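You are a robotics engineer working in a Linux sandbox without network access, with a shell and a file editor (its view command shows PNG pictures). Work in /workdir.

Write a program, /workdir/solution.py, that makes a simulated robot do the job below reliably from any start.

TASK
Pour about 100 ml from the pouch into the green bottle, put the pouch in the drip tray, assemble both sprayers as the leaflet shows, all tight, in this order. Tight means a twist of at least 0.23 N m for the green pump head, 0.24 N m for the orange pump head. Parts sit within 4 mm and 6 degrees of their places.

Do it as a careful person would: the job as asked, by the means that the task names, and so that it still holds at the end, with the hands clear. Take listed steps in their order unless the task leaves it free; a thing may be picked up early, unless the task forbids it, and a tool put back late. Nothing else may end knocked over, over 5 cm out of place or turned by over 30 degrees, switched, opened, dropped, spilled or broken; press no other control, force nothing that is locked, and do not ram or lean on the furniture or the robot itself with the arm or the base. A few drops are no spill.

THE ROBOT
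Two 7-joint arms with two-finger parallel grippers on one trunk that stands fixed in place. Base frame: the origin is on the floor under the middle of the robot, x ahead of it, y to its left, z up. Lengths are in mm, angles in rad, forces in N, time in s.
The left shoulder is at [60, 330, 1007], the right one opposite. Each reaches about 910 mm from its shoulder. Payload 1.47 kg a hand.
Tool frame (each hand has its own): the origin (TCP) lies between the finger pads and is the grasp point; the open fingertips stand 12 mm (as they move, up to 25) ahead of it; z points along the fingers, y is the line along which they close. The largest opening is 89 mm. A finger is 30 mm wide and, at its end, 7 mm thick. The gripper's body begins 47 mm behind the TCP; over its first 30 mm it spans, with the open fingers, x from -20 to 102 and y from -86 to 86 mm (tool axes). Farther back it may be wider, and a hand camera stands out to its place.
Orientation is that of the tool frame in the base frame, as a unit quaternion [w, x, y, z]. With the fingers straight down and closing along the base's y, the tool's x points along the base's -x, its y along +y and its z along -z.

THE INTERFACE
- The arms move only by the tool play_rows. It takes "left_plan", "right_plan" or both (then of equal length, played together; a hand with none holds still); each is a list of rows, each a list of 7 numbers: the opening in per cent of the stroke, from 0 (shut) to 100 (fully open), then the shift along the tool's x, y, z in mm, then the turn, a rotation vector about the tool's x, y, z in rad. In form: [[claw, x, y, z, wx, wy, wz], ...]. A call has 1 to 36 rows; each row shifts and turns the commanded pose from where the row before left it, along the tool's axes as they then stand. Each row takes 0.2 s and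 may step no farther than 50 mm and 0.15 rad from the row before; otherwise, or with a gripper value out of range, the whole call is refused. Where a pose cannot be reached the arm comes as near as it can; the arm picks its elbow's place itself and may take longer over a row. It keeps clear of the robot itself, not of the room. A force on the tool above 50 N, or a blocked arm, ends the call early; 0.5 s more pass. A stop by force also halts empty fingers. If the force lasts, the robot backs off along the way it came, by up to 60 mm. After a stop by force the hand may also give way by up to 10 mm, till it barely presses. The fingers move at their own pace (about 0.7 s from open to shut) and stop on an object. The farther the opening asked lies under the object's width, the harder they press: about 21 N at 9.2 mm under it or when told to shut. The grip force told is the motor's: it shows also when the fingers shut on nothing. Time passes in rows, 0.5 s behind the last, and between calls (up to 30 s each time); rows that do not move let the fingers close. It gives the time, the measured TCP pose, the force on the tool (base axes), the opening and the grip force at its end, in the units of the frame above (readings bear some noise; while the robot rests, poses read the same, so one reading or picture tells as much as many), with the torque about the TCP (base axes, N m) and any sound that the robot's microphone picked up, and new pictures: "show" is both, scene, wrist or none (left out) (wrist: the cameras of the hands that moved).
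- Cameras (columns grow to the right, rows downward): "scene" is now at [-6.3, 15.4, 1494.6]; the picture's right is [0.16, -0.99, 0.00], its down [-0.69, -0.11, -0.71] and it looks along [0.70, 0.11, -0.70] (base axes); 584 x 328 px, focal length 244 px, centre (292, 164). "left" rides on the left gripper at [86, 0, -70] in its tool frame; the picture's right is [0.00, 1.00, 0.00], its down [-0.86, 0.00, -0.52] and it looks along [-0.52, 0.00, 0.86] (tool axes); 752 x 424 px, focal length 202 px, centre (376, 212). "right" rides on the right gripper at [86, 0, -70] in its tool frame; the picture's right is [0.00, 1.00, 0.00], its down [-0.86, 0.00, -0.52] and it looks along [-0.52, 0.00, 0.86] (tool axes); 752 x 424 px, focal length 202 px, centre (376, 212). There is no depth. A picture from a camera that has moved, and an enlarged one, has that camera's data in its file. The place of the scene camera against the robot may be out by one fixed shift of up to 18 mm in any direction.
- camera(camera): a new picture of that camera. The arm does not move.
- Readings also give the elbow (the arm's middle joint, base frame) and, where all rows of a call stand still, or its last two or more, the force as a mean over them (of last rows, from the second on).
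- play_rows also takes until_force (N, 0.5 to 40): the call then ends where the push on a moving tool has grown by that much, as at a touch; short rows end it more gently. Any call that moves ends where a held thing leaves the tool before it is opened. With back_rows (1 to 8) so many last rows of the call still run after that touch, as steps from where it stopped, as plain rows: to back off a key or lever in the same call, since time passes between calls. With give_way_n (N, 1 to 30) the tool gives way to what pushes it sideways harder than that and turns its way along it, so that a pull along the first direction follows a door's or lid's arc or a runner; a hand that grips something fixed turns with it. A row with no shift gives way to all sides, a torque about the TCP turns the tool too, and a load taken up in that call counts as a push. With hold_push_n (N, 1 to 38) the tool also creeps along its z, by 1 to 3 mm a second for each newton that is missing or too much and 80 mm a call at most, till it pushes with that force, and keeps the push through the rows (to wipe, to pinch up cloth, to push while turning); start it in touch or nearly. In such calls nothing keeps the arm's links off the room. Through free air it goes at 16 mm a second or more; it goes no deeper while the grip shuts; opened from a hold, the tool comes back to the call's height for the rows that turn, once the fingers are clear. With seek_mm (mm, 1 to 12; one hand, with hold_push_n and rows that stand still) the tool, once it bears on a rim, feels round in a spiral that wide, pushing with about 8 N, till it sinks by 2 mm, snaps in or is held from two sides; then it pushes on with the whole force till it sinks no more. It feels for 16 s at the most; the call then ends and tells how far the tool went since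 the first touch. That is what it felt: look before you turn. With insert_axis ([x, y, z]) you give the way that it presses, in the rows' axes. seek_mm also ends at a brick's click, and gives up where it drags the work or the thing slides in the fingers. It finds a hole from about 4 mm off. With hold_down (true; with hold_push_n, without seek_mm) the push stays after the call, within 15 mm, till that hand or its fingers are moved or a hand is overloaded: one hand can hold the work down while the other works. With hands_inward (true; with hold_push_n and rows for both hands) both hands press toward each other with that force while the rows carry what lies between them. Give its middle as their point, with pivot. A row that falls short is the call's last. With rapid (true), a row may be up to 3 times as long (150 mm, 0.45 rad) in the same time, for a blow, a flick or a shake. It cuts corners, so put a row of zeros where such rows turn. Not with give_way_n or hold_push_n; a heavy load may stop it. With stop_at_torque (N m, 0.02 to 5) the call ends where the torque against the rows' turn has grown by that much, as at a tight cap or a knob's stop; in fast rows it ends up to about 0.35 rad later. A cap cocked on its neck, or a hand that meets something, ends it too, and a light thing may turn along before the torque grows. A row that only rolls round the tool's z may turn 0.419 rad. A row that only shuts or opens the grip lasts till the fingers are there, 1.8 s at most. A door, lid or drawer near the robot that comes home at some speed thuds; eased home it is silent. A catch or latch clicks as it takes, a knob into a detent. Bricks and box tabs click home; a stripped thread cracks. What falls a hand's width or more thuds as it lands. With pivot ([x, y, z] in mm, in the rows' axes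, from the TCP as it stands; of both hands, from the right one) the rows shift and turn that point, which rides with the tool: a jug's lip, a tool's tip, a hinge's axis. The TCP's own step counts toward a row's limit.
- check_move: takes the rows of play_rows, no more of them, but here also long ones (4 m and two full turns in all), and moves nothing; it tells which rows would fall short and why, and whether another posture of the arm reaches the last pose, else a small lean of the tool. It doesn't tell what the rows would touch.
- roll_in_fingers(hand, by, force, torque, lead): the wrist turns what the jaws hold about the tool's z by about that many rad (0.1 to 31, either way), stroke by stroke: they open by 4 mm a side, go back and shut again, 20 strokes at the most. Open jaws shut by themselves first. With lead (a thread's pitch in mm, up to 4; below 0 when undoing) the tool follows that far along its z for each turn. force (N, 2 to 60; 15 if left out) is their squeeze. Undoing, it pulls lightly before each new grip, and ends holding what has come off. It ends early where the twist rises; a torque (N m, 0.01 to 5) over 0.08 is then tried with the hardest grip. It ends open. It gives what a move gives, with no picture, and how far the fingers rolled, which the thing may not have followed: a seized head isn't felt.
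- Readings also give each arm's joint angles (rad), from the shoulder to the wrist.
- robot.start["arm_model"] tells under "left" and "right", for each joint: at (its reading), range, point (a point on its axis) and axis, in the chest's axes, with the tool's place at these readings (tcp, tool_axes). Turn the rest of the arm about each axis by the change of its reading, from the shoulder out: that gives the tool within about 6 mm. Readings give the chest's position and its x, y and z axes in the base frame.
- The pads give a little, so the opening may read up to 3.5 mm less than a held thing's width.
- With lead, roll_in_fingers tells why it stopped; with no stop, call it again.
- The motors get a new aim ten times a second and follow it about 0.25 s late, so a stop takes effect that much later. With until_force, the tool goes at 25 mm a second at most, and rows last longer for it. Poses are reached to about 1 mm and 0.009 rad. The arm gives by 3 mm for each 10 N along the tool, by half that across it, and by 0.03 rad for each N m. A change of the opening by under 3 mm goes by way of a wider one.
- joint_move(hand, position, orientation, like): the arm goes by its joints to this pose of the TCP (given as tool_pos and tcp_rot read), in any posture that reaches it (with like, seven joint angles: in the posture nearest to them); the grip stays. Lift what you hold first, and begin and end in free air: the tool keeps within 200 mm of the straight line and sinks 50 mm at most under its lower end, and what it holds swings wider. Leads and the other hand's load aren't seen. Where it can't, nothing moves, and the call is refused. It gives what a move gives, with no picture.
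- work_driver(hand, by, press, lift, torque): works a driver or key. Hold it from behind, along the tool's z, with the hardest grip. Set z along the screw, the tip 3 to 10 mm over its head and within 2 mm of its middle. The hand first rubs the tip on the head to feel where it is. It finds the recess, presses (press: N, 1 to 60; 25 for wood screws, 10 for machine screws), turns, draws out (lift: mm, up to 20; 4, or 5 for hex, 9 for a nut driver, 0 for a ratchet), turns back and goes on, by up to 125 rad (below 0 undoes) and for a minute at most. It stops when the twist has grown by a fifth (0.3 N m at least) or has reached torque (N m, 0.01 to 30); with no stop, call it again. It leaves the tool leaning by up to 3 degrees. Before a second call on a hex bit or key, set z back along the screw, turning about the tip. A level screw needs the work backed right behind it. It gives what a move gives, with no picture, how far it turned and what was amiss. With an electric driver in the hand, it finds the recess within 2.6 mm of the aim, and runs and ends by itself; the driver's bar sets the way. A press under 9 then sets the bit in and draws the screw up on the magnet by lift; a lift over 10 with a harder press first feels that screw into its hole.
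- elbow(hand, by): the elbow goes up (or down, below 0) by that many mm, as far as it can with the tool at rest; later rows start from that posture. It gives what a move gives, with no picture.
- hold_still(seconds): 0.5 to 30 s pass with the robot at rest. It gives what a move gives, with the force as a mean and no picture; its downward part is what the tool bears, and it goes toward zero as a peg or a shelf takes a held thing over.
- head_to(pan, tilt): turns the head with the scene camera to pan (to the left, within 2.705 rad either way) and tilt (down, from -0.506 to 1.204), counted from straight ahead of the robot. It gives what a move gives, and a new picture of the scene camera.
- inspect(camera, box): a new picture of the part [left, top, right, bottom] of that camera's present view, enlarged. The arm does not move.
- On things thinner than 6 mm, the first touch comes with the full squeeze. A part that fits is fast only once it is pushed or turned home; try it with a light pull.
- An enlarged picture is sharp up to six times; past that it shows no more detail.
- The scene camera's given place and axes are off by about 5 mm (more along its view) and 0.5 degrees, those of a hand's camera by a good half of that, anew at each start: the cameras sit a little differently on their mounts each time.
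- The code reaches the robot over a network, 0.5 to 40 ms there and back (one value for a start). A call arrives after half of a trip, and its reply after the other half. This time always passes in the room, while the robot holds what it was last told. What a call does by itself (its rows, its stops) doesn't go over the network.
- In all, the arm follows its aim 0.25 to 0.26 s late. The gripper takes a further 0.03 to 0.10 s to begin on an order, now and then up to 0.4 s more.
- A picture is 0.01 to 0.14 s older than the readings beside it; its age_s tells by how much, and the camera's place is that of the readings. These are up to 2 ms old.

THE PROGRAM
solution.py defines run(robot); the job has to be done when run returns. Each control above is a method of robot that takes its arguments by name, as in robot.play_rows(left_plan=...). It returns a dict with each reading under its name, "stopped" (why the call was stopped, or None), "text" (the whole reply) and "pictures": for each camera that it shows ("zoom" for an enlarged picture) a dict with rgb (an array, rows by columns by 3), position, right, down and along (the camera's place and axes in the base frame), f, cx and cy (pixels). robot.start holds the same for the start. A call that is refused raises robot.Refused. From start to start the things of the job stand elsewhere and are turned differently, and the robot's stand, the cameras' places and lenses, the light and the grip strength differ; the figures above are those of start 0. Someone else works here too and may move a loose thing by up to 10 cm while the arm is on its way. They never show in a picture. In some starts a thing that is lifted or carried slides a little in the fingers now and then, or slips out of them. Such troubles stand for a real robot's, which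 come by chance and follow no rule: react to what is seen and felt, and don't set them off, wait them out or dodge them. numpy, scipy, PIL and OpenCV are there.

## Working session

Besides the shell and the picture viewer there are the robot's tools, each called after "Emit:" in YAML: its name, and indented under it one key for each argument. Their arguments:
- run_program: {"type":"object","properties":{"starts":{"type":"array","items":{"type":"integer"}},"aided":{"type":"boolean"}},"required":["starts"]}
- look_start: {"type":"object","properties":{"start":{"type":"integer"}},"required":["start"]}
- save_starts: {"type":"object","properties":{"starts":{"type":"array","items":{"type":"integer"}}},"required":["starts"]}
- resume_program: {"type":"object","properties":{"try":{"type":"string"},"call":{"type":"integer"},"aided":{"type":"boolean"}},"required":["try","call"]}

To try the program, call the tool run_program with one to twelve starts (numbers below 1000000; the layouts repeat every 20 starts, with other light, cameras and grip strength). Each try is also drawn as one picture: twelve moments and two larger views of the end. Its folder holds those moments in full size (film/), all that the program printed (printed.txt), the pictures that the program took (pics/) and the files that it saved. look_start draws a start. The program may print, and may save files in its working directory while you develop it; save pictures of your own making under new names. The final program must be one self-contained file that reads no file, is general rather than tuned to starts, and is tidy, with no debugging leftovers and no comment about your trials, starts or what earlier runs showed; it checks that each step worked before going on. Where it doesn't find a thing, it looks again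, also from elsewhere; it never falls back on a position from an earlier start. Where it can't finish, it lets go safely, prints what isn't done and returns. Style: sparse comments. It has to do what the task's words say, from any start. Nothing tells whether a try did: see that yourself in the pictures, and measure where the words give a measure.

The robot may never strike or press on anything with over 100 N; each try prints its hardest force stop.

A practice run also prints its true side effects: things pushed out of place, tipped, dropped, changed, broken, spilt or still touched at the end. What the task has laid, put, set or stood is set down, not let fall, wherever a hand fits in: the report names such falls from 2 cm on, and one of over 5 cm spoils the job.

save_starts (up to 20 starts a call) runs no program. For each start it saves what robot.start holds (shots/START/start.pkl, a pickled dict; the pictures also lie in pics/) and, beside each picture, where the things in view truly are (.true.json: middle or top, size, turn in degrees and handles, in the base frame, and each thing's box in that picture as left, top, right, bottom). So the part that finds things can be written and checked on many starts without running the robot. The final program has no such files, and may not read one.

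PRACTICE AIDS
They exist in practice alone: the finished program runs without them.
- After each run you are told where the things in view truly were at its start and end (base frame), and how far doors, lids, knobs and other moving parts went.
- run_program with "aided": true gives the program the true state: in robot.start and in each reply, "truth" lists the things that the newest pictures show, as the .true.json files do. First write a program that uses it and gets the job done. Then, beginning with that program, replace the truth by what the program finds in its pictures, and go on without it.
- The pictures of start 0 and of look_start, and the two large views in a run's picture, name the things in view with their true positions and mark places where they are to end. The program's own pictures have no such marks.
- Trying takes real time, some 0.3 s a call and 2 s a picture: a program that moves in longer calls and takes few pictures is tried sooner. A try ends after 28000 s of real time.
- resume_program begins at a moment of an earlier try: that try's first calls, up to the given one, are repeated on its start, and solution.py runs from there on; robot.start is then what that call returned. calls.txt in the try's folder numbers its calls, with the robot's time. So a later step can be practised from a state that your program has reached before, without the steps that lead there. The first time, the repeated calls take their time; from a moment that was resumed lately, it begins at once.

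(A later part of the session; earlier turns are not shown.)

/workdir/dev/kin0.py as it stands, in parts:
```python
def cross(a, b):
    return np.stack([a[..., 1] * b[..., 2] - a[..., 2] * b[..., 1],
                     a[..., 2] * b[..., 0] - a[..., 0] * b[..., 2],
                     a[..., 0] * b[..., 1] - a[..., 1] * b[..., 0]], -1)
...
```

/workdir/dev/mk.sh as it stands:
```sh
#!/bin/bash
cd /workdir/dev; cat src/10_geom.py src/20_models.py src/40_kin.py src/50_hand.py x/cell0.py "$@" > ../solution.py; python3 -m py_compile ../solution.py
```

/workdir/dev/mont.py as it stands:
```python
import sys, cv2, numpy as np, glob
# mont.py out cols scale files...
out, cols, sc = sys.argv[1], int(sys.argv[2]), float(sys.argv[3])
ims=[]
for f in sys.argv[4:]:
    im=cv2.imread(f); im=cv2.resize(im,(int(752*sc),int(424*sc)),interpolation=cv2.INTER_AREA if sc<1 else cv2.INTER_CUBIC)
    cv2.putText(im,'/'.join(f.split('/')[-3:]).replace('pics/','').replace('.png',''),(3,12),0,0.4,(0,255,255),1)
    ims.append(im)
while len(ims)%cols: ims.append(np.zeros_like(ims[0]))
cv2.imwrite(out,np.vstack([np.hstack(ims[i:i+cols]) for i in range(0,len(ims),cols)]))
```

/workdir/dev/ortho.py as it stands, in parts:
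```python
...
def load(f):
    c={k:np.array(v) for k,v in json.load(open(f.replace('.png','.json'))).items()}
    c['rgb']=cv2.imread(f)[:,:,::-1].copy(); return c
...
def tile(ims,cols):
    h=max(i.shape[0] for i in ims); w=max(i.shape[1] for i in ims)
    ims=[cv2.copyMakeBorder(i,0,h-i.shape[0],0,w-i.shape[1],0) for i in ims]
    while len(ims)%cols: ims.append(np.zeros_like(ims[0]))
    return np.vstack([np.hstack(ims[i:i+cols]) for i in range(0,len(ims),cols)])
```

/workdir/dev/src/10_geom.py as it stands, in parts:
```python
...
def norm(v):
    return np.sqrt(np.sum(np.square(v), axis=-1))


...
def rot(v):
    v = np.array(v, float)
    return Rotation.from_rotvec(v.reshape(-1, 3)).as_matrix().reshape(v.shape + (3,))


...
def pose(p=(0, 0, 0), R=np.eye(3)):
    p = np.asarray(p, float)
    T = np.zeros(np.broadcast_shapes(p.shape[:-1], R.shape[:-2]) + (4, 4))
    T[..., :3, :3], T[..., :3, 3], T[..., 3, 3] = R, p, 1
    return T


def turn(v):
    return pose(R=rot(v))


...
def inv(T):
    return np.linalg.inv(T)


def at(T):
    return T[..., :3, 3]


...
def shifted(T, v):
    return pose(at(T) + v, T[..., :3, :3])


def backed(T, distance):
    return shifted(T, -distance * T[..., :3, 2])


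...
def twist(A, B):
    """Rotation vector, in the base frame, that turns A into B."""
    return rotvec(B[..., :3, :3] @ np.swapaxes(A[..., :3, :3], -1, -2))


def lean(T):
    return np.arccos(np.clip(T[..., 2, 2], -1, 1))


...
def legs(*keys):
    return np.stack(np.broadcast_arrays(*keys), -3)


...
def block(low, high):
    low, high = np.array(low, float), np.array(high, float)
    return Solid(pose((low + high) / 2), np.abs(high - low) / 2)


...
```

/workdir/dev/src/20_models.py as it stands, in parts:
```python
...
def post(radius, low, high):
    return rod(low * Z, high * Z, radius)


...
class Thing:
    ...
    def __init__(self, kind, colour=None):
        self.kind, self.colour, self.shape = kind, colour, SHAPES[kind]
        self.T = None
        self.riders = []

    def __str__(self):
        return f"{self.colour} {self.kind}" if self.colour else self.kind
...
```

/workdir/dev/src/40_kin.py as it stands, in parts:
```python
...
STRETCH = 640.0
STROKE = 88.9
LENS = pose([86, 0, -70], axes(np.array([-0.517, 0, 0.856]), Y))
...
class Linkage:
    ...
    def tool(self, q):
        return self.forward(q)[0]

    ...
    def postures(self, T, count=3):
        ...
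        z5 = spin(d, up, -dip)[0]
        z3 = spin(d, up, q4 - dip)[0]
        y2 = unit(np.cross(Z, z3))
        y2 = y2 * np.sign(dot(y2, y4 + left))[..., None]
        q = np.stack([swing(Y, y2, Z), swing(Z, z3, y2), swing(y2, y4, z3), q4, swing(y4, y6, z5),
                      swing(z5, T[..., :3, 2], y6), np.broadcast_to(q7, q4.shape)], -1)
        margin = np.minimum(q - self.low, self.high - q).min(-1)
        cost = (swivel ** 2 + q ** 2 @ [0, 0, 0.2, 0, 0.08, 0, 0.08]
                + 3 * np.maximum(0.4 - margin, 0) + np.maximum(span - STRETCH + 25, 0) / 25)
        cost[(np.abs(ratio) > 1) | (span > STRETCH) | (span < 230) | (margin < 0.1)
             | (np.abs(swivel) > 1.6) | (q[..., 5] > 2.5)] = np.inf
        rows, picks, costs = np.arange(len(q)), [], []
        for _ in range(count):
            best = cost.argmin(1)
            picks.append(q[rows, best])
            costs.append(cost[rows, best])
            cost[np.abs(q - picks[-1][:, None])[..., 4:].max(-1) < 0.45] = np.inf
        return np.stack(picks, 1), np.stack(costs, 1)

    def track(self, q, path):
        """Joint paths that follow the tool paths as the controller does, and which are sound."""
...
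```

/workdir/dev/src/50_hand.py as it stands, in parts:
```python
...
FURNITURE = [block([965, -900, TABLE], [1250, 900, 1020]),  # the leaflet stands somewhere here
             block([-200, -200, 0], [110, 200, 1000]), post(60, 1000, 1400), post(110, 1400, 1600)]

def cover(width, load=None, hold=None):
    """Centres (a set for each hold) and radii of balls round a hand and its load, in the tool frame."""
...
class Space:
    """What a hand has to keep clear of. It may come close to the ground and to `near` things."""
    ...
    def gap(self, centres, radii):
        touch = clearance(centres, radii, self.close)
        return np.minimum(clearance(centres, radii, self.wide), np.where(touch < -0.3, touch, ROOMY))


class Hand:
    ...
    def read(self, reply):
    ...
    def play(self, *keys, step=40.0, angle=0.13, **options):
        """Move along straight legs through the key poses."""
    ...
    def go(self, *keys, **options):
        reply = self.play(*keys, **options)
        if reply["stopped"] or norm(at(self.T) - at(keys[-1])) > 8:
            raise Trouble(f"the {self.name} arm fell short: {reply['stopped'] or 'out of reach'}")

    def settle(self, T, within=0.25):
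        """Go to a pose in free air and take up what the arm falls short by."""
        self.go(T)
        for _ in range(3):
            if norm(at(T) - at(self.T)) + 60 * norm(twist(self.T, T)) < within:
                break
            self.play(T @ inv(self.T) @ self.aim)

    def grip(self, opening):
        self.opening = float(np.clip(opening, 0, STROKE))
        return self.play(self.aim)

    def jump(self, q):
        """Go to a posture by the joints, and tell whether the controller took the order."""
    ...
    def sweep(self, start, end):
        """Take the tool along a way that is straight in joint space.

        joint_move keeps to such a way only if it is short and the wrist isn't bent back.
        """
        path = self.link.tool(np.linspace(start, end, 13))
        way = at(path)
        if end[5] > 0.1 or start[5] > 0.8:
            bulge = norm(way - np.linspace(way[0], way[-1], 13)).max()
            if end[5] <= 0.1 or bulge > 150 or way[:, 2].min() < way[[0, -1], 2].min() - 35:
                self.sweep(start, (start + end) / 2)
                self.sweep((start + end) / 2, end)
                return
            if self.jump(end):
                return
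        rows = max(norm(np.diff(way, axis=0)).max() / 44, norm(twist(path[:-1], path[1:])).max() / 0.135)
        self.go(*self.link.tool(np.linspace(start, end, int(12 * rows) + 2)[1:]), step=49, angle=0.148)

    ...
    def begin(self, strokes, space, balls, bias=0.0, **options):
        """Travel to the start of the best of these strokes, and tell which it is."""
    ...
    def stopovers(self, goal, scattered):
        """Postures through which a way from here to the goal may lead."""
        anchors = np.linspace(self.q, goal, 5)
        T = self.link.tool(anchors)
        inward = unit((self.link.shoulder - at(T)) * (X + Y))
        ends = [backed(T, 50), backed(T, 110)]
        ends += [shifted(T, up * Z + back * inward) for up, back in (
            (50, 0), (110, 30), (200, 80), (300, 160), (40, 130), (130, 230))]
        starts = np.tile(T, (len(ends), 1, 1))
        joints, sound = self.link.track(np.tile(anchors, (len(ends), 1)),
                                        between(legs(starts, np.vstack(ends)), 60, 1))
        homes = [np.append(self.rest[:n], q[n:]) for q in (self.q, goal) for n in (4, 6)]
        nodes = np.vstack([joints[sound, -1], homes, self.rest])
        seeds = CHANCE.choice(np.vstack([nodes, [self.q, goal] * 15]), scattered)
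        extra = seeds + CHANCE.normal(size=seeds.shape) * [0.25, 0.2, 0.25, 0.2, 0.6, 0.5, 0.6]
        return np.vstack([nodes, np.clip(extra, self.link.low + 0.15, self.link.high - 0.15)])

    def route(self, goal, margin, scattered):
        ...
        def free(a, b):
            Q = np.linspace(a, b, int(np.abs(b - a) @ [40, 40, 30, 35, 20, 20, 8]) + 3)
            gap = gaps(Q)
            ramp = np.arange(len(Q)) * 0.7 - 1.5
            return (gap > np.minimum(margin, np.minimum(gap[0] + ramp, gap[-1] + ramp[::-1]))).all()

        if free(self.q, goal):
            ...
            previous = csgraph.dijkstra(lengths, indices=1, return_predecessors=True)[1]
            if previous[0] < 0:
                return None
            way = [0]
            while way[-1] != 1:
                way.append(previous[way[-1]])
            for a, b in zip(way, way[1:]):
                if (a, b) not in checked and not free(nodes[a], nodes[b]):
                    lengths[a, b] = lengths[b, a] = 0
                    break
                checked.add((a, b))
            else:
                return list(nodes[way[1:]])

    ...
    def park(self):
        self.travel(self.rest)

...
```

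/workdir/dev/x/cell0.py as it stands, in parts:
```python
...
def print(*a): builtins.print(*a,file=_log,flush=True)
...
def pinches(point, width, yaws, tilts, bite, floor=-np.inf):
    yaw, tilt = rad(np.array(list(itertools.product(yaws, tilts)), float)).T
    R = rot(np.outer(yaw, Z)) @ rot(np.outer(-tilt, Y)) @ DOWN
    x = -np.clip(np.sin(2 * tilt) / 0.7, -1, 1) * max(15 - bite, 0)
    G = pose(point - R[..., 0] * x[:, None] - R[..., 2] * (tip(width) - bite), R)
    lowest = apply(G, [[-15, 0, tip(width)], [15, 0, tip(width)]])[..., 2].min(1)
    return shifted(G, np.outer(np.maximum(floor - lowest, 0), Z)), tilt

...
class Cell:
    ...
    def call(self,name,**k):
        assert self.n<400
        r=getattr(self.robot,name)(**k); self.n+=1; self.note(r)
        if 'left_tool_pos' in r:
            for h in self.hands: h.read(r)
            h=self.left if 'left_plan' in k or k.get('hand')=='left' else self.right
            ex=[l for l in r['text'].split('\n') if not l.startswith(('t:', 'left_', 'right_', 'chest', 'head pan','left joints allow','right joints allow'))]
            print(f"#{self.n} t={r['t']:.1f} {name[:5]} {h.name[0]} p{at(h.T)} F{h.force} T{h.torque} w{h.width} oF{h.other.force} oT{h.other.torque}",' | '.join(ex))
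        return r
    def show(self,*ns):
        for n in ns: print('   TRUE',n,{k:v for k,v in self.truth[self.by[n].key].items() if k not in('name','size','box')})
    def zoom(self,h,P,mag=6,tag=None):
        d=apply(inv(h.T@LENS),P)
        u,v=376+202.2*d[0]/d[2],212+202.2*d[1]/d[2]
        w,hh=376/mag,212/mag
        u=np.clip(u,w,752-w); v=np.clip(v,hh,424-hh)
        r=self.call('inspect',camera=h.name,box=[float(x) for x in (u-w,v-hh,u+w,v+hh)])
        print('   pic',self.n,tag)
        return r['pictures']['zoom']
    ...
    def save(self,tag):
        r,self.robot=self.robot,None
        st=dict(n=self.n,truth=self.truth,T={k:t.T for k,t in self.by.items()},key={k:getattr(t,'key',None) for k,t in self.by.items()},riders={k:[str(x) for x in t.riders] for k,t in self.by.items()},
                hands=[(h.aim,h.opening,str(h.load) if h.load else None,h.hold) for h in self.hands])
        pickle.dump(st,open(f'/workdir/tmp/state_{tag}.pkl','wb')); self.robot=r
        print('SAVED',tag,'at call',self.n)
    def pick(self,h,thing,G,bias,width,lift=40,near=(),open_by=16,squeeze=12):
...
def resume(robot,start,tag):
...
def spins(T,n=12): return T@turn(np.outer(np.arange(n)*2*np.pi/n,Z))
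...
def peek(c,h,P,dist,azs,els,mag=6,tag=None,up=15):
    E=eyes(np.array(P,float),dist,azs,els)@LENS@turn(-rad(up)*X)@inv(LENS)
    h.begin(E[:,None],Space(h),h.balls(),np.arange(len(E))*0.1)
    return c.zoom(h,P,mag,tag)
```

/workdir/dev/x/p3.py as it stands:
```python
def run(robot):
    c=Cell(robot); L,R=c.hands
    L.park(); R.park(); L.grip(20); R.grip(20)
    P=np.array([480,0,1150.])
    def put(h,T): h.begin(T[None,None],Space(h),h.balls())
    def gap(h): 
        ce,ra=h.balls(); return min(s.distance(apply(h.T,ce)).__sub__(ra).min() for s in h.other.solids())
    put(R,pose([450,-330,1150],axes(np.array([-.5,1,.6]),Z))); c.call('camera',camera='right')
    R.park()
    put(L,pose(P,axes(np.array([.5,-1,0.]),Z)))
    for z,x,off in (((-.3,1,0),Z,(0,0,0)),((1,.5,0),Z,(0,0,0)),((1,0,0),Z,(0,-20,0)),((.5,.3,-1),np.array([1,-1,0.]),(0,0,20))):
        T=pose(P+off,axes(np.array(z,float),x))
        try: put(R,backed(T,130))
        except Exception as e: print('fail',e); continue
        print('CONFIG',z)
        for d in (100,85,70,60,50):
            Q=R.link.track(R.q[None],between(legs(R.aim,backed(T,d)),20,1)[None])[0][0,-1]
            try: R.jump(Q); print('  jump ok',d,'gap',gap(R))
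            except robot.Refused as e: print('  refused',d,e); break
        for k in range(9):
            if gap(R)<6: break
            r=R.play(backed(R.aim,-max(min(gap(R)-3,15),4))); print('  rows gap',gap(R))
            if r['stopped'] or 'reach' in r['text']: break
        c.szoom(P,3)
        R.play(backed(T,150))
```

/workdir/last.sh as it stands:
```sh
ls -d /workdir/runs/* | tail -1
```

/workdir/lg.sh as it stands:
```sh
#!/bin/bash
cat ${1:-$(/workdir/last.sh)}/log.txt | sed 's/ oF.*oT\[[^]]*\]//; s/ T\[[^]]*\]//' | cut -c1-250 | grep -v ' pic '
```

```bash
cd /workdir/dev; python3 - <<'EOF'
p='src/50_hand.py'; s=open(p).read()
s=s.replace('''        if end[5] > 0.1 or start[5] > 0.8:''','''        if end[5] > UNBENT:''').replace("if end[5] <= 0.1 or bulge","if bulge")
s=s.replace('''            return (gap > np.minimum(margin, np.minimum(gap[0] + ramp, gap[-1] + ramp[::-1]))).all()
''','''            if (gap < np.minimum(margin, np.minimum(gap[0] + ramp, gap[-1] + ramp[::-1]))).any():
                return False
            path = self.link.tool(np.linspace(a, b, len(Q) // 8 + 3))
            if self.load and self.load.wet:
                leans = lean(path @ self.hold)
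                if leans.max() > max(leans[0], leans[-1]) + 0.2:
                    return False
            if b[5] > UNBENT:
                return True
            joints, sound = self.link.track(a[None], path[None])
            return sound[0] and np.abs(joints[0, -1] - b)[3:].max() < 0.2
''')
s=s.replace("lengths[a, b] = lengths[b, a] = 0","lengths[b, a] = 0")
s=s.replace('''        starts = np.tile(T, (len(ends), 1, 1))
''','''        nod = rot(0.6 * np.cross(Z, T[:, :3, 2]))
        ends += [pose(at(T) + up * Z, nod @ T[:, :3, :3]) for up in (30, 130)]
        starts = np.tile(T, (len(ends), 1, 1))
''')
s=s.replace("post(110, 1400, 1600)]","post(110, 1400, 1600)]")
open(p,'w').write(s)
p='src/40_kin.py'; s=open(p).read()
s=s.replace("STROKE = 88.9","UNBENT = 0.1  # below this angle of joint 6 the wrist is bent back\nSTROKE = 88.9")
s=s.replace('''                + 3 * np.maximum(0.4 - margin, 0)''','''                + np.maximum(UNBENT - q[..., 5], 0) * (0.3 + 0.3 * q[..., 4] ** 2)
                + 3 * np.maximum(0.4 - margin, 0)''').replace("(q[..., 5] > 2.5)","(q[..., 5] > 2.3)")
open(p,'w').write(s)
p='src/20_models.py'; s=open(p).read()
s=s.replace("        self.riders = []\n","        self.riders = []\n        self.wet = kind == \"pouch\"\n")
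open(p,'w').write(s)
p='x/p3.py'; s=open(p).read()
s=s.replace('''            try: R.jump(Q); print('  jump ok',d,'gap',gap(R))
            except robot.Refused as e: print('  refused',d,e); break''','''            ok=R.jump(Q); print('  jump',ok,d,'gap',gap(R))
            if not ok: break''').replace("for d in (100,85,70,60,50):","for d in (100,85,70,60,50)*int(R.q[5]>0.2):")
open(p,'w').write(s)
EOF
./mk.sh x/p3.py
```

```text
(no output)
```

Emit:
run_program:
  starts: [1]
  aided: true

```text
start 1: the program ran to its end; ended at 52 s after 42 calls; force stops 0; side effects: none; picture: runs/020_start1/film.png
truly, at the start (base frame, mm): pouch middle [698.0, 378.0, 874.0], turned 85.0 degrees; green bottle middle [775.0, 120.0, 824.0], turned -78.0 degrees; spray drip top [800.0, 300.0, 753.0], turned -90.0 degrees; bottle holder middle [653.0, 31.0, 768.0], turned -89.0 degrees; dip tube middle [710.0, -244.0, 848.0], turned -90.0 degrees; orange bottle middle [607.0, -307.0, 824.0], turned 68.0 degrees; dip tube middle [710.0, -296.0, 848.0], turned -90.0 degrees; green pump head middle [571.0, 539.0, 757.0], turned -166.0 degrees; green trigger lever middle [507.0, 71.0, 747.0], turned -95.0 degrees; green nozzle middle [694.0, 270.0, 757.0], turned 97.0 degrees; green sprayer hood middle [581.0, 254.0, 761.0], turned -105.0 degrees; orange pump head middle [641.0, -392.0, 775.0], turned 97.0 degrees; orange trigger lever middle [498.0, 221.0, 747.0], turned 93.0 degrees; orange nozzle middle [577.0, -57.0, 757.0], turned -18.0 degrees; orange sprayer hood middle [499.0, -306.0, 752.0], turned -87.0 degrees
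truly, at the end (base frame, mm): pouch middle [698.0, 378.0, 874.0], turned 85.0 degrees; green bottle middle [775.0, 120.0, 824.0], turned -78.0 degrees; spray drip top [800.0, 300.0, 753.0], turned -90.0 degrees; bottle holder middle [653.0, 31.0, 768.0], turned -89.0 degrees; dip tube middle [710.0, -244.0, 848.0], turned -90.0 degrees; orange bottle middle [607.0, -307.0, 824.0], turned 68.0 degrees; dip tube middle [710.0, -296.0, 848.0], turned -90.0 degrees; green pump head middle [571.0, 539.0, 757.0], turned -166.0 degrees; green trigger lever middle [507.0, 71.0, 747.0], turned -95.0 degrees; green nozzle middle [694.0, 270.0, 757.0], turned 97.0 degrees; green sprayer hood middle [581.0, 254.0, 761.0], turned -105.0 degrees; orange pump head middle [641.0, -392.0, 775.0], turned 97.0 degrees; orange trigger lever middle [498.0, 221.0, 747.0], turned 93.0 degrees; orange nozzle middle [577.0, -57.0, 757.0], turned -18.0 degrees; orange sprayer hood middle [499.0, -306.0, 752.0], turned -87.0 degrees
```

```bash
cd /workdir; ./lg.sh | grep -v '^#.*[0-9] $' | head -60;  python3 dev/mont.py tmp/a.png 3 0.7 $(ls $(./last.sh)/pics/*.png | grep -v 000_)
```

```text
CONFIG (-0.3, 1, 0)
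  jump True 100 gap 46.613574081646576
  jump True 85 gap 32.321627073795234
  jump True 70 gap 17.22152778046491
  jump True 60 gap 7.31584886905182
  jump False 50 gap 7.31584886905182
  rows gap 3.040447888674116
CONFIG (1, 0.5, 0)
  jump True 100 gap 19.155785808986764
  jump True 85 gap 12.449729595253665
  jump True 70 gap 4.316258705349501
  jump True 60 gap 4.6947650125550275
  jump False 50 gap 4.6947650125550275
fail the right arm has no room or reach
CONFIG (0.5, 0.3, -1)
  jump True 100 gap 51.97903041612419
  jump True 85 gap 49.1670949944213
  jump True 70 gap 37.951940018450784
  jump True 60 gap 27.90144184084853
  jump True 50 gap 19.63555977305077
  rows gap 6.46000453957285
  rows gap 2.5953970230320706
```

View /workdir/tmp/a.png

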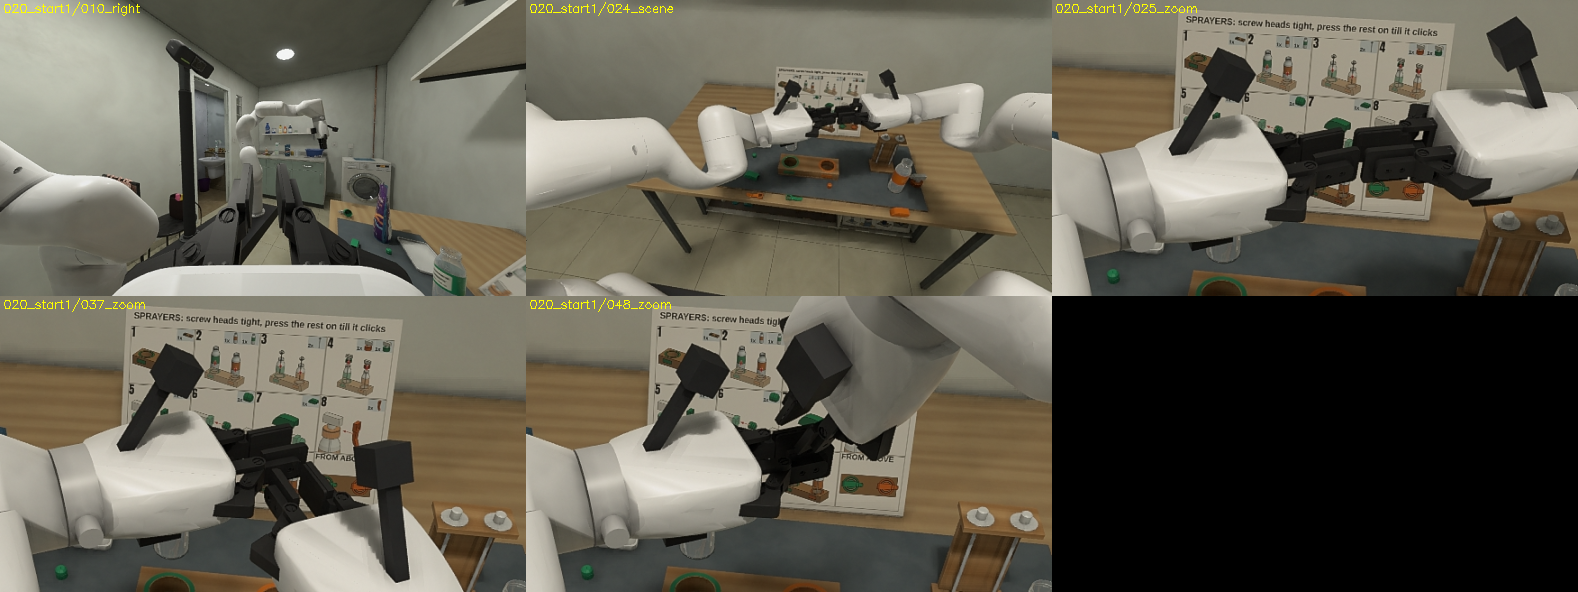

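```bash
cd /workdir/dev; python3 - <<'EOF'
p='src/50_hand.py'; s=open(p).read()
s=s.replace("post(60, 1000, 1400), post(110, 1400, 1600)]","post(60, 1000, 1400), post(110, 1400, 1600),\n             block([500, -900, 1520], [1250, 900, 2000])]")
s=s.replace('''    def settle(self, T, within=0.25):
        """Go to a pose in free air and take up what the arm falls short by."""
        self.go(T)
        for _ in range(3):
            if norm(at(T) - at(self.T)) + 60 * norm(twist(self.T, T)) < within:
                break
            self.play(T @ inv(self.T) @ self.aim)
''','''    def settle(self, T, within=0.7):
        """Go to a pose in free air and take up what the arm falls short by."""
        self.go(T)
        for _ in range(2):
            if norm(at(T) - at(self.T)) > within:
                self.play(shifted(self.aim, 0.6 * (at(T) - at(self.T))))
''')
open(p,'w').write(s)
p='x/p2.py'; s=open(p).read()
open('x/cell0.py','a').write(s[:s.index('def run')])
EOF
cat > x/p2.py <<'EOF'
def run(robot):
    c=resume(robot,1,'tube'); L,R=c.hands; by=c.by
    bot,tube,head,hold=by['orange bottle'],by['green tube'],by['orange head'],by['holder']
    L.park()
    G,t=pinches(np.array([0,0,44.]),16,(0,180),(0,),9)
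    c.pick(R,head,G,t,16,lift=60); c.zoom(R,at(head.T),3); c.show('orange head')
    present(c,R,head,'head',[((.5,1,0),(0,0,1))])
    L.park()
    W=spins(bot.T@pose([0,0,132]),24)@inv(R.hold)
    S=legs(shifted(W,42*Z),W,W@turn(2.6*Z),W@turn(5.2*Z))
    i=R.begin(S,Space(R,near=[bot,tube]),cover(32)); print(R.q)
    peek(c,L,at(bot.T)+150*Z,190,(-60,-80,-40),(0,10,20),4,'head over')
    R.settle(shifted(W[i],36*Z))
    R.play(shifted(R.aim,-40*Z),until_force=4,step=3); print('head z',at(head.T)-at(bot.T)); c.zoom(L,at(bot.T)+150*Z,4); c.show('orange head','orange bottle')
    c.save('headon')
    for k in range(5):
        R.play(R.aim@turn(1.0*Z),angle=.2,hold_push_n=15,stop_at_torque=.3); print('head z',at(head.T)-at(bot.T),R.q[6]); c.zoom(L,at(bot.T)+150*Z,4); c.show('orange head','orange bottle')
    c.save('head1')
EOF
./mk.sh x/p2.py
```

```text
(no output)
```

Emit:
resume_program:
  try: "013_start1"
  call: 52
  aided: true

```text
start 1: the program ran to its end; ended at 116 s after 38 calls; force stops 0; side effects: spray orange pump is still touched; picture: runs/021_start1/film.png
truly, at the start (base frame, mm): pouch middle [698.0, 378.0, 874.0], turned 85.0 degrees; green bottle middle [775.0, 120.0, 824.0], turned -78.0 degrees; spray drip top [800.0, 300.0, 753.0], turned -90.0 degrees; bottle holder middle [653.0, 31.0, 768.0], turned -89.0 degrees; dip tube middle [710.0, -244.0, 848.0], turned -90.0 degrees; orange bottle middle [607.0, -307.0, 824.0], turned 68.0 degrees; dip tube middle [710.0, -296.0, 848.0], turned -90.0 degrees; green pump head middle [571.0, 539.0, 757.0], turned -166.0 degrees; green trigger lever middle [507.0, 71.0, 747.0], turned -95.0 degrees; green nozzle middle [694.0, 270.0, 757.0], turned 97.0 degrees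; green sprayer hood middle [581.0, 254.0, 761.0], turned -105.0 degrees; orange pump head middle [641.0, -392.0, 775.0], turned 97.0 degrees; orange trigger lever middle [498.0, 221.0, 747.0], turned 93.0 degrees; orange nozzle middle [577.0, -57.0, 757.0], turned -18.0 degrees; orange sprayer hood middle [499.0, -306.0, 752.0], turned -87.0 degrees
truly, at the end (base frame, mm): pouch middle [698.0, 378.0, 874.0], turned 85.0 degrees; green bottle middle [775.0, 120.0, 824.0], turned -78.0 degrees; spray drip top [800.0, 300.0, 753.0], turned -90.0 degrees; bottle holder middle [653.0, 31.0, 768.0], turned -89.0 degrees; dip tube middle [655.0, -43.0, 844.0], turned -58.0 degrees; orange bottle middle [655.0, -43.0, 832.0], turned 110.0 degrees; dip tube middle [710.0, -296.0, 848.0], turned -90.0 degrees; green pump head middle [571.0, 539.0, 757.0], turned -166.0 degrees; green trigger lever middle [507.0, 71.0, 747.0], turned -95.0 degrees; green sprayer hood middle [581.0, 254.0, 761.0], turned -105.0 degrees; orange pump head middle [656.0, -43.0, 920.0], turned 44.0 degrees; orange trigger lever middle [498.0, 221.0, 747.0], turned 93.0 degrees; orange nozzle middle [577.0, -57.0, 757.0], turned -18.0 degrees; orange sprayer hood middle [499.0, -306.0, 752.0], turned -87.0 degrees; sprayer board middle [690.0, 30.0, 744.0], turned -90.0 degrees; tube stand middle [710.0, -270.0, 830.0], turned -90.0 degrees
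```

```bash
cd /workdir; cat $(./last.sh)/log.txt | sed 's/ oF.*oT\[[^]]*\]//' | grep -v ' pic '| tail -28 | cut -c1-300;  python3 dev/mont.py tmp/a.png 4 0.6 $(ls $(./last.sh)/pics/*.png | grep -v 000_)
```

```text
#77 t=104.1 play_ r p[655.1 -43.5 985.6] F[0.1 0.4 0.6] T[-0.01 -0.03 -0.02] w15.9 
#78 t=104.8 play_ r p[655.  -43.6 985.2] F[-0.3  0.3  0.2] T[0.02 0.   0.  ] w15.9 
#79 t=107.8 play_ r p[654.7 -44.2 957.2] F[-0.1 -0.2  0.9] T[-0.01  0.    0.  ] w15.9 stopped in row 13 (right hand): the force on the tool changed by as much as was asked; the commanded pose now lies on the row's line, as far along as the tool got
head z [ -0.06  -0.46 140.3 ]
   TRUE orange head {'centre': [655.0, -45.0, 923.0], 'yaw': -30.0, 'tilt': 0, 'foot_top_z': [897.0, 949.0]}
   TRUE orange bottle {'centre': [655.0, -44.0, 832.0], 'yaw': 120.0, 'tilt': 0, 'foot_top_z': [757.0, 907.0]}
SAVED headon at call 80
#81 t=109.4 play_ r p[655.5 -43.2 956.3] F[-0.1 -0.8 13.7] T[-0.17  0.23  0.01] w15.9 
head z [  0.78   0.59 139.4 ] -1.237
   TRUE orange head {'centre': [656.0, -44.0, 922.0], 'yaw': -87.0, 'tilt': 0, 'foot_top_z': [896.0, 948.0]}
   TRUE orange bottle {'centre': [655.0, -43.0, 832.0], 'yaw': 113.0, 'tilt': 0, 'foot_top_z': [757.0, 907.0]}
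#83 t=110.9 play_ r p[655.4 -44.  955.7] F[-1.5 -0.5 14.6] T[-0.2  0.2  0. ] w15.9 
head z [  0.39  -0.11 138.8 ] -0.281
   TRUE orange head {'centre': [655.0, -44.0, 922.0], 'yaw': -144.0, 'tilt': 0, 'foot_top_z': [896.0, 948.0]}
   TRUE orange bottle {'centre': [655.0, -43.0, 832.0], 'yaw': 112.0, 'tilt': 0, 'foot_top_z': [757.0, 907.0]}
#85 t=112.5 play_ r p[654.7 -43.3 955.1] F[-1.4 -1.7 14.3] T[-0.17  0.3   0.03] w15.9 
head z [ -0.3    0.99 138.2 ] 0.677
   TRUE orange head {'centre': [654.0, -43.0, 921.0], 'yaw': 158.0, 'tilt': 0, 'foot_top_z': [895.0, 947.0]}
   TRUE orange bottle {'centre': [655.0, -43.0, 832.0], 'yaw': 111.0, 'tilt': 0, 'foot_top_z': [757.0, 907.0]}
#87 t=114.0 play_ r p[655.4 -43.3 954.5] F[-1.2  0.6 14. ] T[0.01 0.21 0.03] w15.9 
head z [  0.67   1.03 137.6 ] 1.635
   TRUE orange head {'centre': [655.0, -42.0, 921.0], 'yaw': 101.0, 'tilt': 0, 'foot_top_z': [895.0, 947.0]}
   TRUE orange bottle {'centre': [655.0, -43.0, 832.0], 'yaw': 111.0, 'tilt': 0, 'foot_top_z': [757.0, 907.0]}
#89 t=115.7 play_ r p[655.5 -43.8 954. ] F[-2.   0.6 14.6] T[-0.13  0.23  0.01] w15.9 
head z [  0.76   0.3  137.1 ] 2.592
   TRUE orange head {'centre': [656.0, -43.0, 920.0], 'yaw': 44.0, 'tilt': 0, 'foot_top_z': [894.0, 946.0]}
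   TRUE orange bottle {'centre': [655.0, -43.0, 832.0], 'yaw': 110.0, 'tilt': 0, 'foot_top_z': [757.0, 907.0]}
SAVED head1 at call 90
```

View /workdir/tmp/a.png

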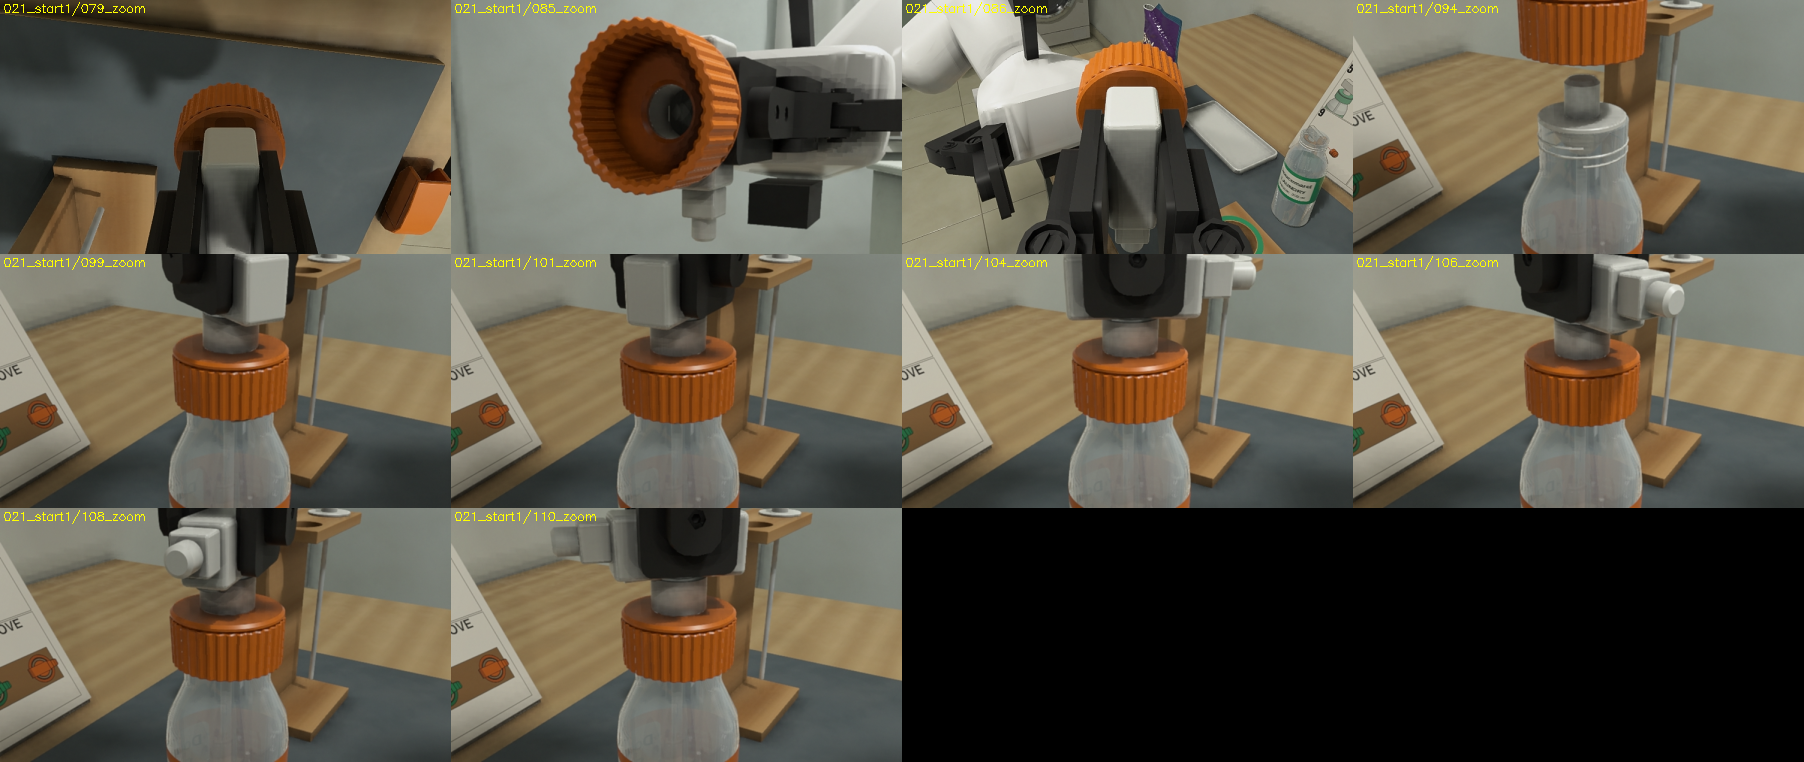

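```bash
cd /workdir/dev; cat > x/p5.py <<'EOF'
def run(robot):
    c=resume(robot,1,'head1'); L,R=c.hands; by=c.by
    bot,tube,head,hold=by['orange bottle'],by['green tube'],by['orange head'],by['holder']
    R.load=None
    def st(tag): c.zoom(L,at(bot.T)+150*Z,4); print('==',tag,'z',at(R.T)[2],'head',c.truth[head.key]['yaw'],c.truth[head.key]['foot_top_z'],'bottle',c.truth[bot.key]['yaw'],'Tz',R.torque[2],'F',R.force)
    for s in range(3):
        R.play(backed(R.T,.5)); R.grip(30); A=R.aim
        R.go(backed(A,24),backed(A,24)@turn(-1.57*Z),backed(A,24)@turn(-np.pi*Z),A@turn(-np.pi*Z)); R.grip(0)
        for k in range(3):
            R.play(R.aim@turn(np.pi/3*Z),angle=.1,hold_push_n=15 if s<2 else 35,stop_at_torque=.3); st((s,k))
        c.save(f'head2{s}')
    c.call('hold_still',seconds=2)
EOF
./mk.sh x/p5.py
```

```text
(no output)
```

Emit:
resume_program:
  try: "021_start1"
  call: 90
  aided: true

```text
start 1: the program crashed; ended at 125 s after 4 calls; force stops 0; side effects: none; picture: runs/022_start1/film.png
truly, at the start (base frame, mm): pouch middle [698.0, 378.0, 874.0], turned 85.0 degrees; green bottle middle [775.0, 120.0, 824.0], turned -78.0 degrees; spray drip top [800.0, 300.0, 753.0], turned -90.0 degrees; bottle holder middle [653.0, 31.0, 768.0], turned -89.0 degrees; dip tube middle [710.0, -244.0, 848.0], turned -90.0 degrees; orange bottle middle [607.0, -307.0, 824.0], turned 68.0 degrees; dip tube middle [710.0, -296.0, 848.0], turned -90.0 degrees; green pump head middle [571.0, 539.0, 757.0], turned -166.0 degrees; green trigger lever middle [507.0, 71.0, 747.0], turned -95.0 degrees; green nozzle middle [694.0, 270.0, 757.0], turned 97.0 degrees; green sprayer hood middle [581.0, 254.0, 761.0], turned -105.0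 degrees; orange pump head middle [641.0, -392.0, 775.0], turned 97.0 degrees; orange trigger lever middle [498.0, 221.0, 747.0], turned 93.0 degrees; orange nozzle middle [577.0, -57.0, 757.0], turned -18.0 degrees; orange sprayer hood middle [499.0, -306.0, 752.0], turned -87.0 degrees
truly, at the end (base frame, mm): pouch middle [698.0, 378.0, 874.0], turned 85.0 degrees; green bottle middle [775.0, 120.0, 824.0], turned -78.0 degrees; spray drip top [800.0, 300.0, 753.0], turned -90.0 degrees; bottle holder middle [653.0, 31.0, 768.0], turned -89.0 degrees; dip tube middle [652.0, -45.0, 844.0], turned 97.0 degrees; orange bottle middle [653.0, -45.0, 832.0], turned -91.0 degrees; dip tube middle [710.0, -296.0, 848.0], turned -90.0 degrees; green pump head middle [571.0, 539.0, 757.0], turned -166.0 degrees; green trigger lever middle [507.0, 71.0, 747.0], turned -95.0 degrees; green sprayer hood middle [581.0, 254.0, 761.0], turned -105.0 degrees; orange pump head middle [652.0, -45.0, 920.0], turned -157.0 degrees; orange trigger lever middle [498.0, 221.0, 747.0], turned 93.0 degrees; orange nozzle middle [577.0, -57.0, 757.0], turned -18.0 degrees; orange sprayer hood middle [499.0, -306.0, 752.0], turned -87.0 degrees; sprayer board middle [690.0, 30.0, 744.0], turned -90.0 degrees; tube stand middle [710.0, -270.0, 830.0], turned -90.0 degrees
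Traceback (most recent call last):
  File "solution.py", line 813, in run
    R.go(backed(A,24),backed(A,24)@turn(-1.57*Z),backed(A,24)@turn(-np.pi*Z),A@turn(-np.pi*Z)); R.grip(0)
    ~~~~^^^^^^^^^^^^^^^^^^^^^^^^^^^^^^^^^^^^^^^^^^^^^^^^^^^^^^^^^^^^^^^^^^^^^^^^^^^^^^^^^^^^^^
  File "solution.py", line 513, in go
    raise Trouble(f"the {self.name} arm fell short: {reply['stopped'] or 'out of reach'}")
<run_path>.Trouble: the right arm fell short: out of reach
```

```bash
cd /workdir; cat $(./last.sh)/log.txt | sed 's/ oF.*oT\[[^]]*\]//' | grep -v ' pic '| grep -v '^#.*[0-9] $' | cut -c1-300; tail -1  $(./last.sh)/log.txt
```

```text
#94 t=125.1 play_ r p[654.  -44.1 943. ] F[-0.8 -0.9 -0.9] T[-0.02 -0.01 -0.02] w30.2 oF[0.6 0.7 0. ] oT[ 0.   -0.03  0.02] 
```

```bash
cd /workdir; cat $(./last.sh)/log.txt | sed 's/ oF.*oT\[[^]]*\]//' | cut -c1-300
```

```text
#92 t=117.5 play_ r p[654.7 -44.2 954. ] F[-1.4 -0.3 13.6] T[-0.18  0.3  -0.01] w16.0 
#93 t=118.8 play_ r p[654.6 -44.3 954. ] F[0.08 0.16 0.17] T[ 0.   -0.02  0.  ] w30.2 
#94 t=125.1 play_ r p[654.  -44.1 943. ] F[-0.8 -0.9 -0.9] T[-0.02 -0.01 -0.02] w30.2 
```

```bash
cd /workdir/dev; python3 - <<'EOF'
p='x/cell0.py'; s=open(p).read()
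s=s.replace("""if not l.startswith(('t:', 'left_', 'right_', 'chest', 'head pan','left joints allow','right joints allow'))]""","""if 'reach' in l or not l.startswith(('t:', 'left_', 'right_', 'chest', 'head pan','left joints allow','right joints allow'))]""")
open(p,'w').write(s)
EOF
cat > x/p6.py <<'EOF'
def run(robot):
    print(robot.start['text'])
    c=resume(robot,1,'head1'); L,R=c.hands; by=c.by
    R.load=None
    for k in range(5): r=R.play(backed(R.aim,.5))
    print(r['text'])
    R.grip(30)
    for k in range(3): R.play(backed(R.aim,8))
    R.play(R.aim@turn(-1.57*Z));R.play(R.aim@turn(-1.57*Z))
EOF
./mk.sh x/p6.py
```

```text
(no output)
```

Emit:
resume_program:
  try: "021_start1"
  call: 90
  aided: true

```text
start 1: the program ran to its end; ended at 130 s after 12 calls; force stops 0; side effects: spray orange pump is still touched; picture: runs/023_start1/film.png
truly, at the start (base frame, mm): pouch middle [698.0, 378.0, 874.0], turned 85.0 degrees; green bottle middle [775.0, 120.0, 824.0], turned -78.0 degrees; spray drip top [800.0, 300.0, 753.0], turned -90.0 degrees; bottle holder middle [653.0, 31.0, 768.0], turned -89.0 degrees; dip tube middle [710.0, -244.0, 848.0], turned -90.0 degrees; orange bottle middle [607.0, -307.0, 824.0], turned 68.0 degrees; dip tube middle [710.0, -296.0, 848.0], turned -90.0 degrees; green pump head middle [571.0, 539.0, 757.0], turned -166.0 degrees; green trigger lever middle [507.0, 71.0, 747.0], turned -95.0 degrees; green nozzle middle [694.0, 270.0, 757.0], turned 97.0 degrees; green sprayer hood middle [581.0, 254.0, 761.0], turned -105.0 degrees; orange pump head middle [641.0, -392.0, 775.0], turned 97.0 degrees; orange trigger lever middle [498.0, 221.0, 747.0], turned 93.0 degrees;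 orange nozzle middle [577.0, -57.0, 757.0], turned -18.0 degrees; orange sprayer hood middle [499.0, -306.0, 752.0], turned -87.0 degrees
truly, at the end (base frame, mm): pouch middle [698.0, 378.0, 874.0], turned 85.0 degrees; green bottle middle [775.0, 120.0, 824.0], turned -78.0 degrees; spray drip top [800.0, 300.0, 753.0], turned -90.0 degrees; bottle holder middle [653.0, 31.0, 768.0], turned -89.0 degrees; dip tube middle [652.0, -44.0, 844.0], turned 98.0 degrees; orange bottle middle [653.0, -44.0, 832.0], turned -94.0 degrees; dip tube middle [710.0, -296.0, 848.0], turned -90.0 degrees; green pump head middle [571.0, 539.0, 757.0], turned -166.0 degrees; green trigger lever middle [507.0, 71.0, 747.0], turned -95.0 degrees; green sprayer hood middle [581.0, 254.0, 761.0], turned -105.0 degrees; orange pump head middle [652.0, -44.0, 920.0], turned -159.0 degrees; orange trigger lever middle [498.0, 221.0, 747.0], turned 93.0 degrees; orange nozzle middle [577.0, -57.0, 757.0], turned -18.0 degrees; orange sprayer hood middle [499.0, -306.0, 752.0], turned -87.0 degrees; sprayer board middle [690.0, 30.0, 744.0], turned -90.0 degrees; tube stand middle [710.0, -270.0, 830.0], turned -90.0 degrees
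```

```bash
cd /workdir; cat $(./last.sh)/log.txt | sed 's/ oF.*oT\[[^]]*\]//' | grep -v '^left' | cut -c1-400
```

```text
4.00 times; it has an f, cx and cy of its own
#92 t=117.5 play_ r p[654.8 -44.  953.9] F[-1.5 -0.8 13.9] T[-0.16  0.37  0.02] w15.7 
#93 t=118.2 play_ r p[654.8 -44.  953.9] F[-1.7  0.6 14. ] T[-0.17  0.3   0.02] w15.7 
#94 t=118.9 play_ r p[654.6 -43.8 953.9] F[-0.2 -0.1 12.9] T[-0.15  0.25 -0.02] w15.7 
#95 t=119.6 play_ r p[655.1 -43.8 953.9] F[-1.4 -0.3 11.9] T[-0.12  0.26  0.  ] w15.7 
#96 t=120.3 play_ r p[654.7 -43.8 953.9] F[-0.3  0.1 10.2] T[-0.12  0.18 -0.02] w15.7 
t: 120.3
right_tool_pos: [654.7, -43.8, 953.9]
right_tcp_rot: [0.002, -0.372, 0.928, -0.001]
right_force: [-0.3, 0.1, 10.2]
right_torque: [-0.12, 0.18, -0.02]
right_width: 15.7
right_gripper_force: 28.5
right_joint angles: [0.848, 0.831, -0.75, 1.038, 0.531, 1.442, 2.594]
right_elbow: [246.2, -170.0, 1177.1]
right joints allow a turn about the tool's z of: [0.524, -5.934]
chest position: [-0.1, 0.1, 1007.0]
chest axes: [[1.0, 0.0, 0.0002], [0.0, 1.0, 0.0], [-0.0002, 0.0, 1.0]]
head pan, tilt: [0.138, 0.77]
#97 t=121.7 play_ r p[654.6 -43.8 954.1] F[-0.3  -0.19  0.36] T[-0.02  0.    0.02] w29.7 
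#98 t=122.4 play_ r p[654.2 -44.3 952.1] F[ 0.3 -0.2 -0.3] T[-0.04  0.    0.02] w29.7 
#99 t=123.2 play_ r p[654.3 -43.9 961. ] F[-1.5  0.1 -1. ] T[ 0.   -0.02  0.  ] w29.7 
#100 t=123.9 play_ r p[654.2 -43.7 968.5] F[-0.1 -0.5  0.2] T[ 0.03 -0.03 -0.03] w29.7 
#101 t=127.0 play_ r p[654.5 -43.5 969. ] F[-0.2 -1.4  2.6] T[ 0.02 -0.05  0.  ] w30.2 
#102 t=130.2 play_ r p[654.2 -43.5 968.9] F[0.3 0.5 2.1] T[ 0.03  0.02 -0.05] w30.3 
```

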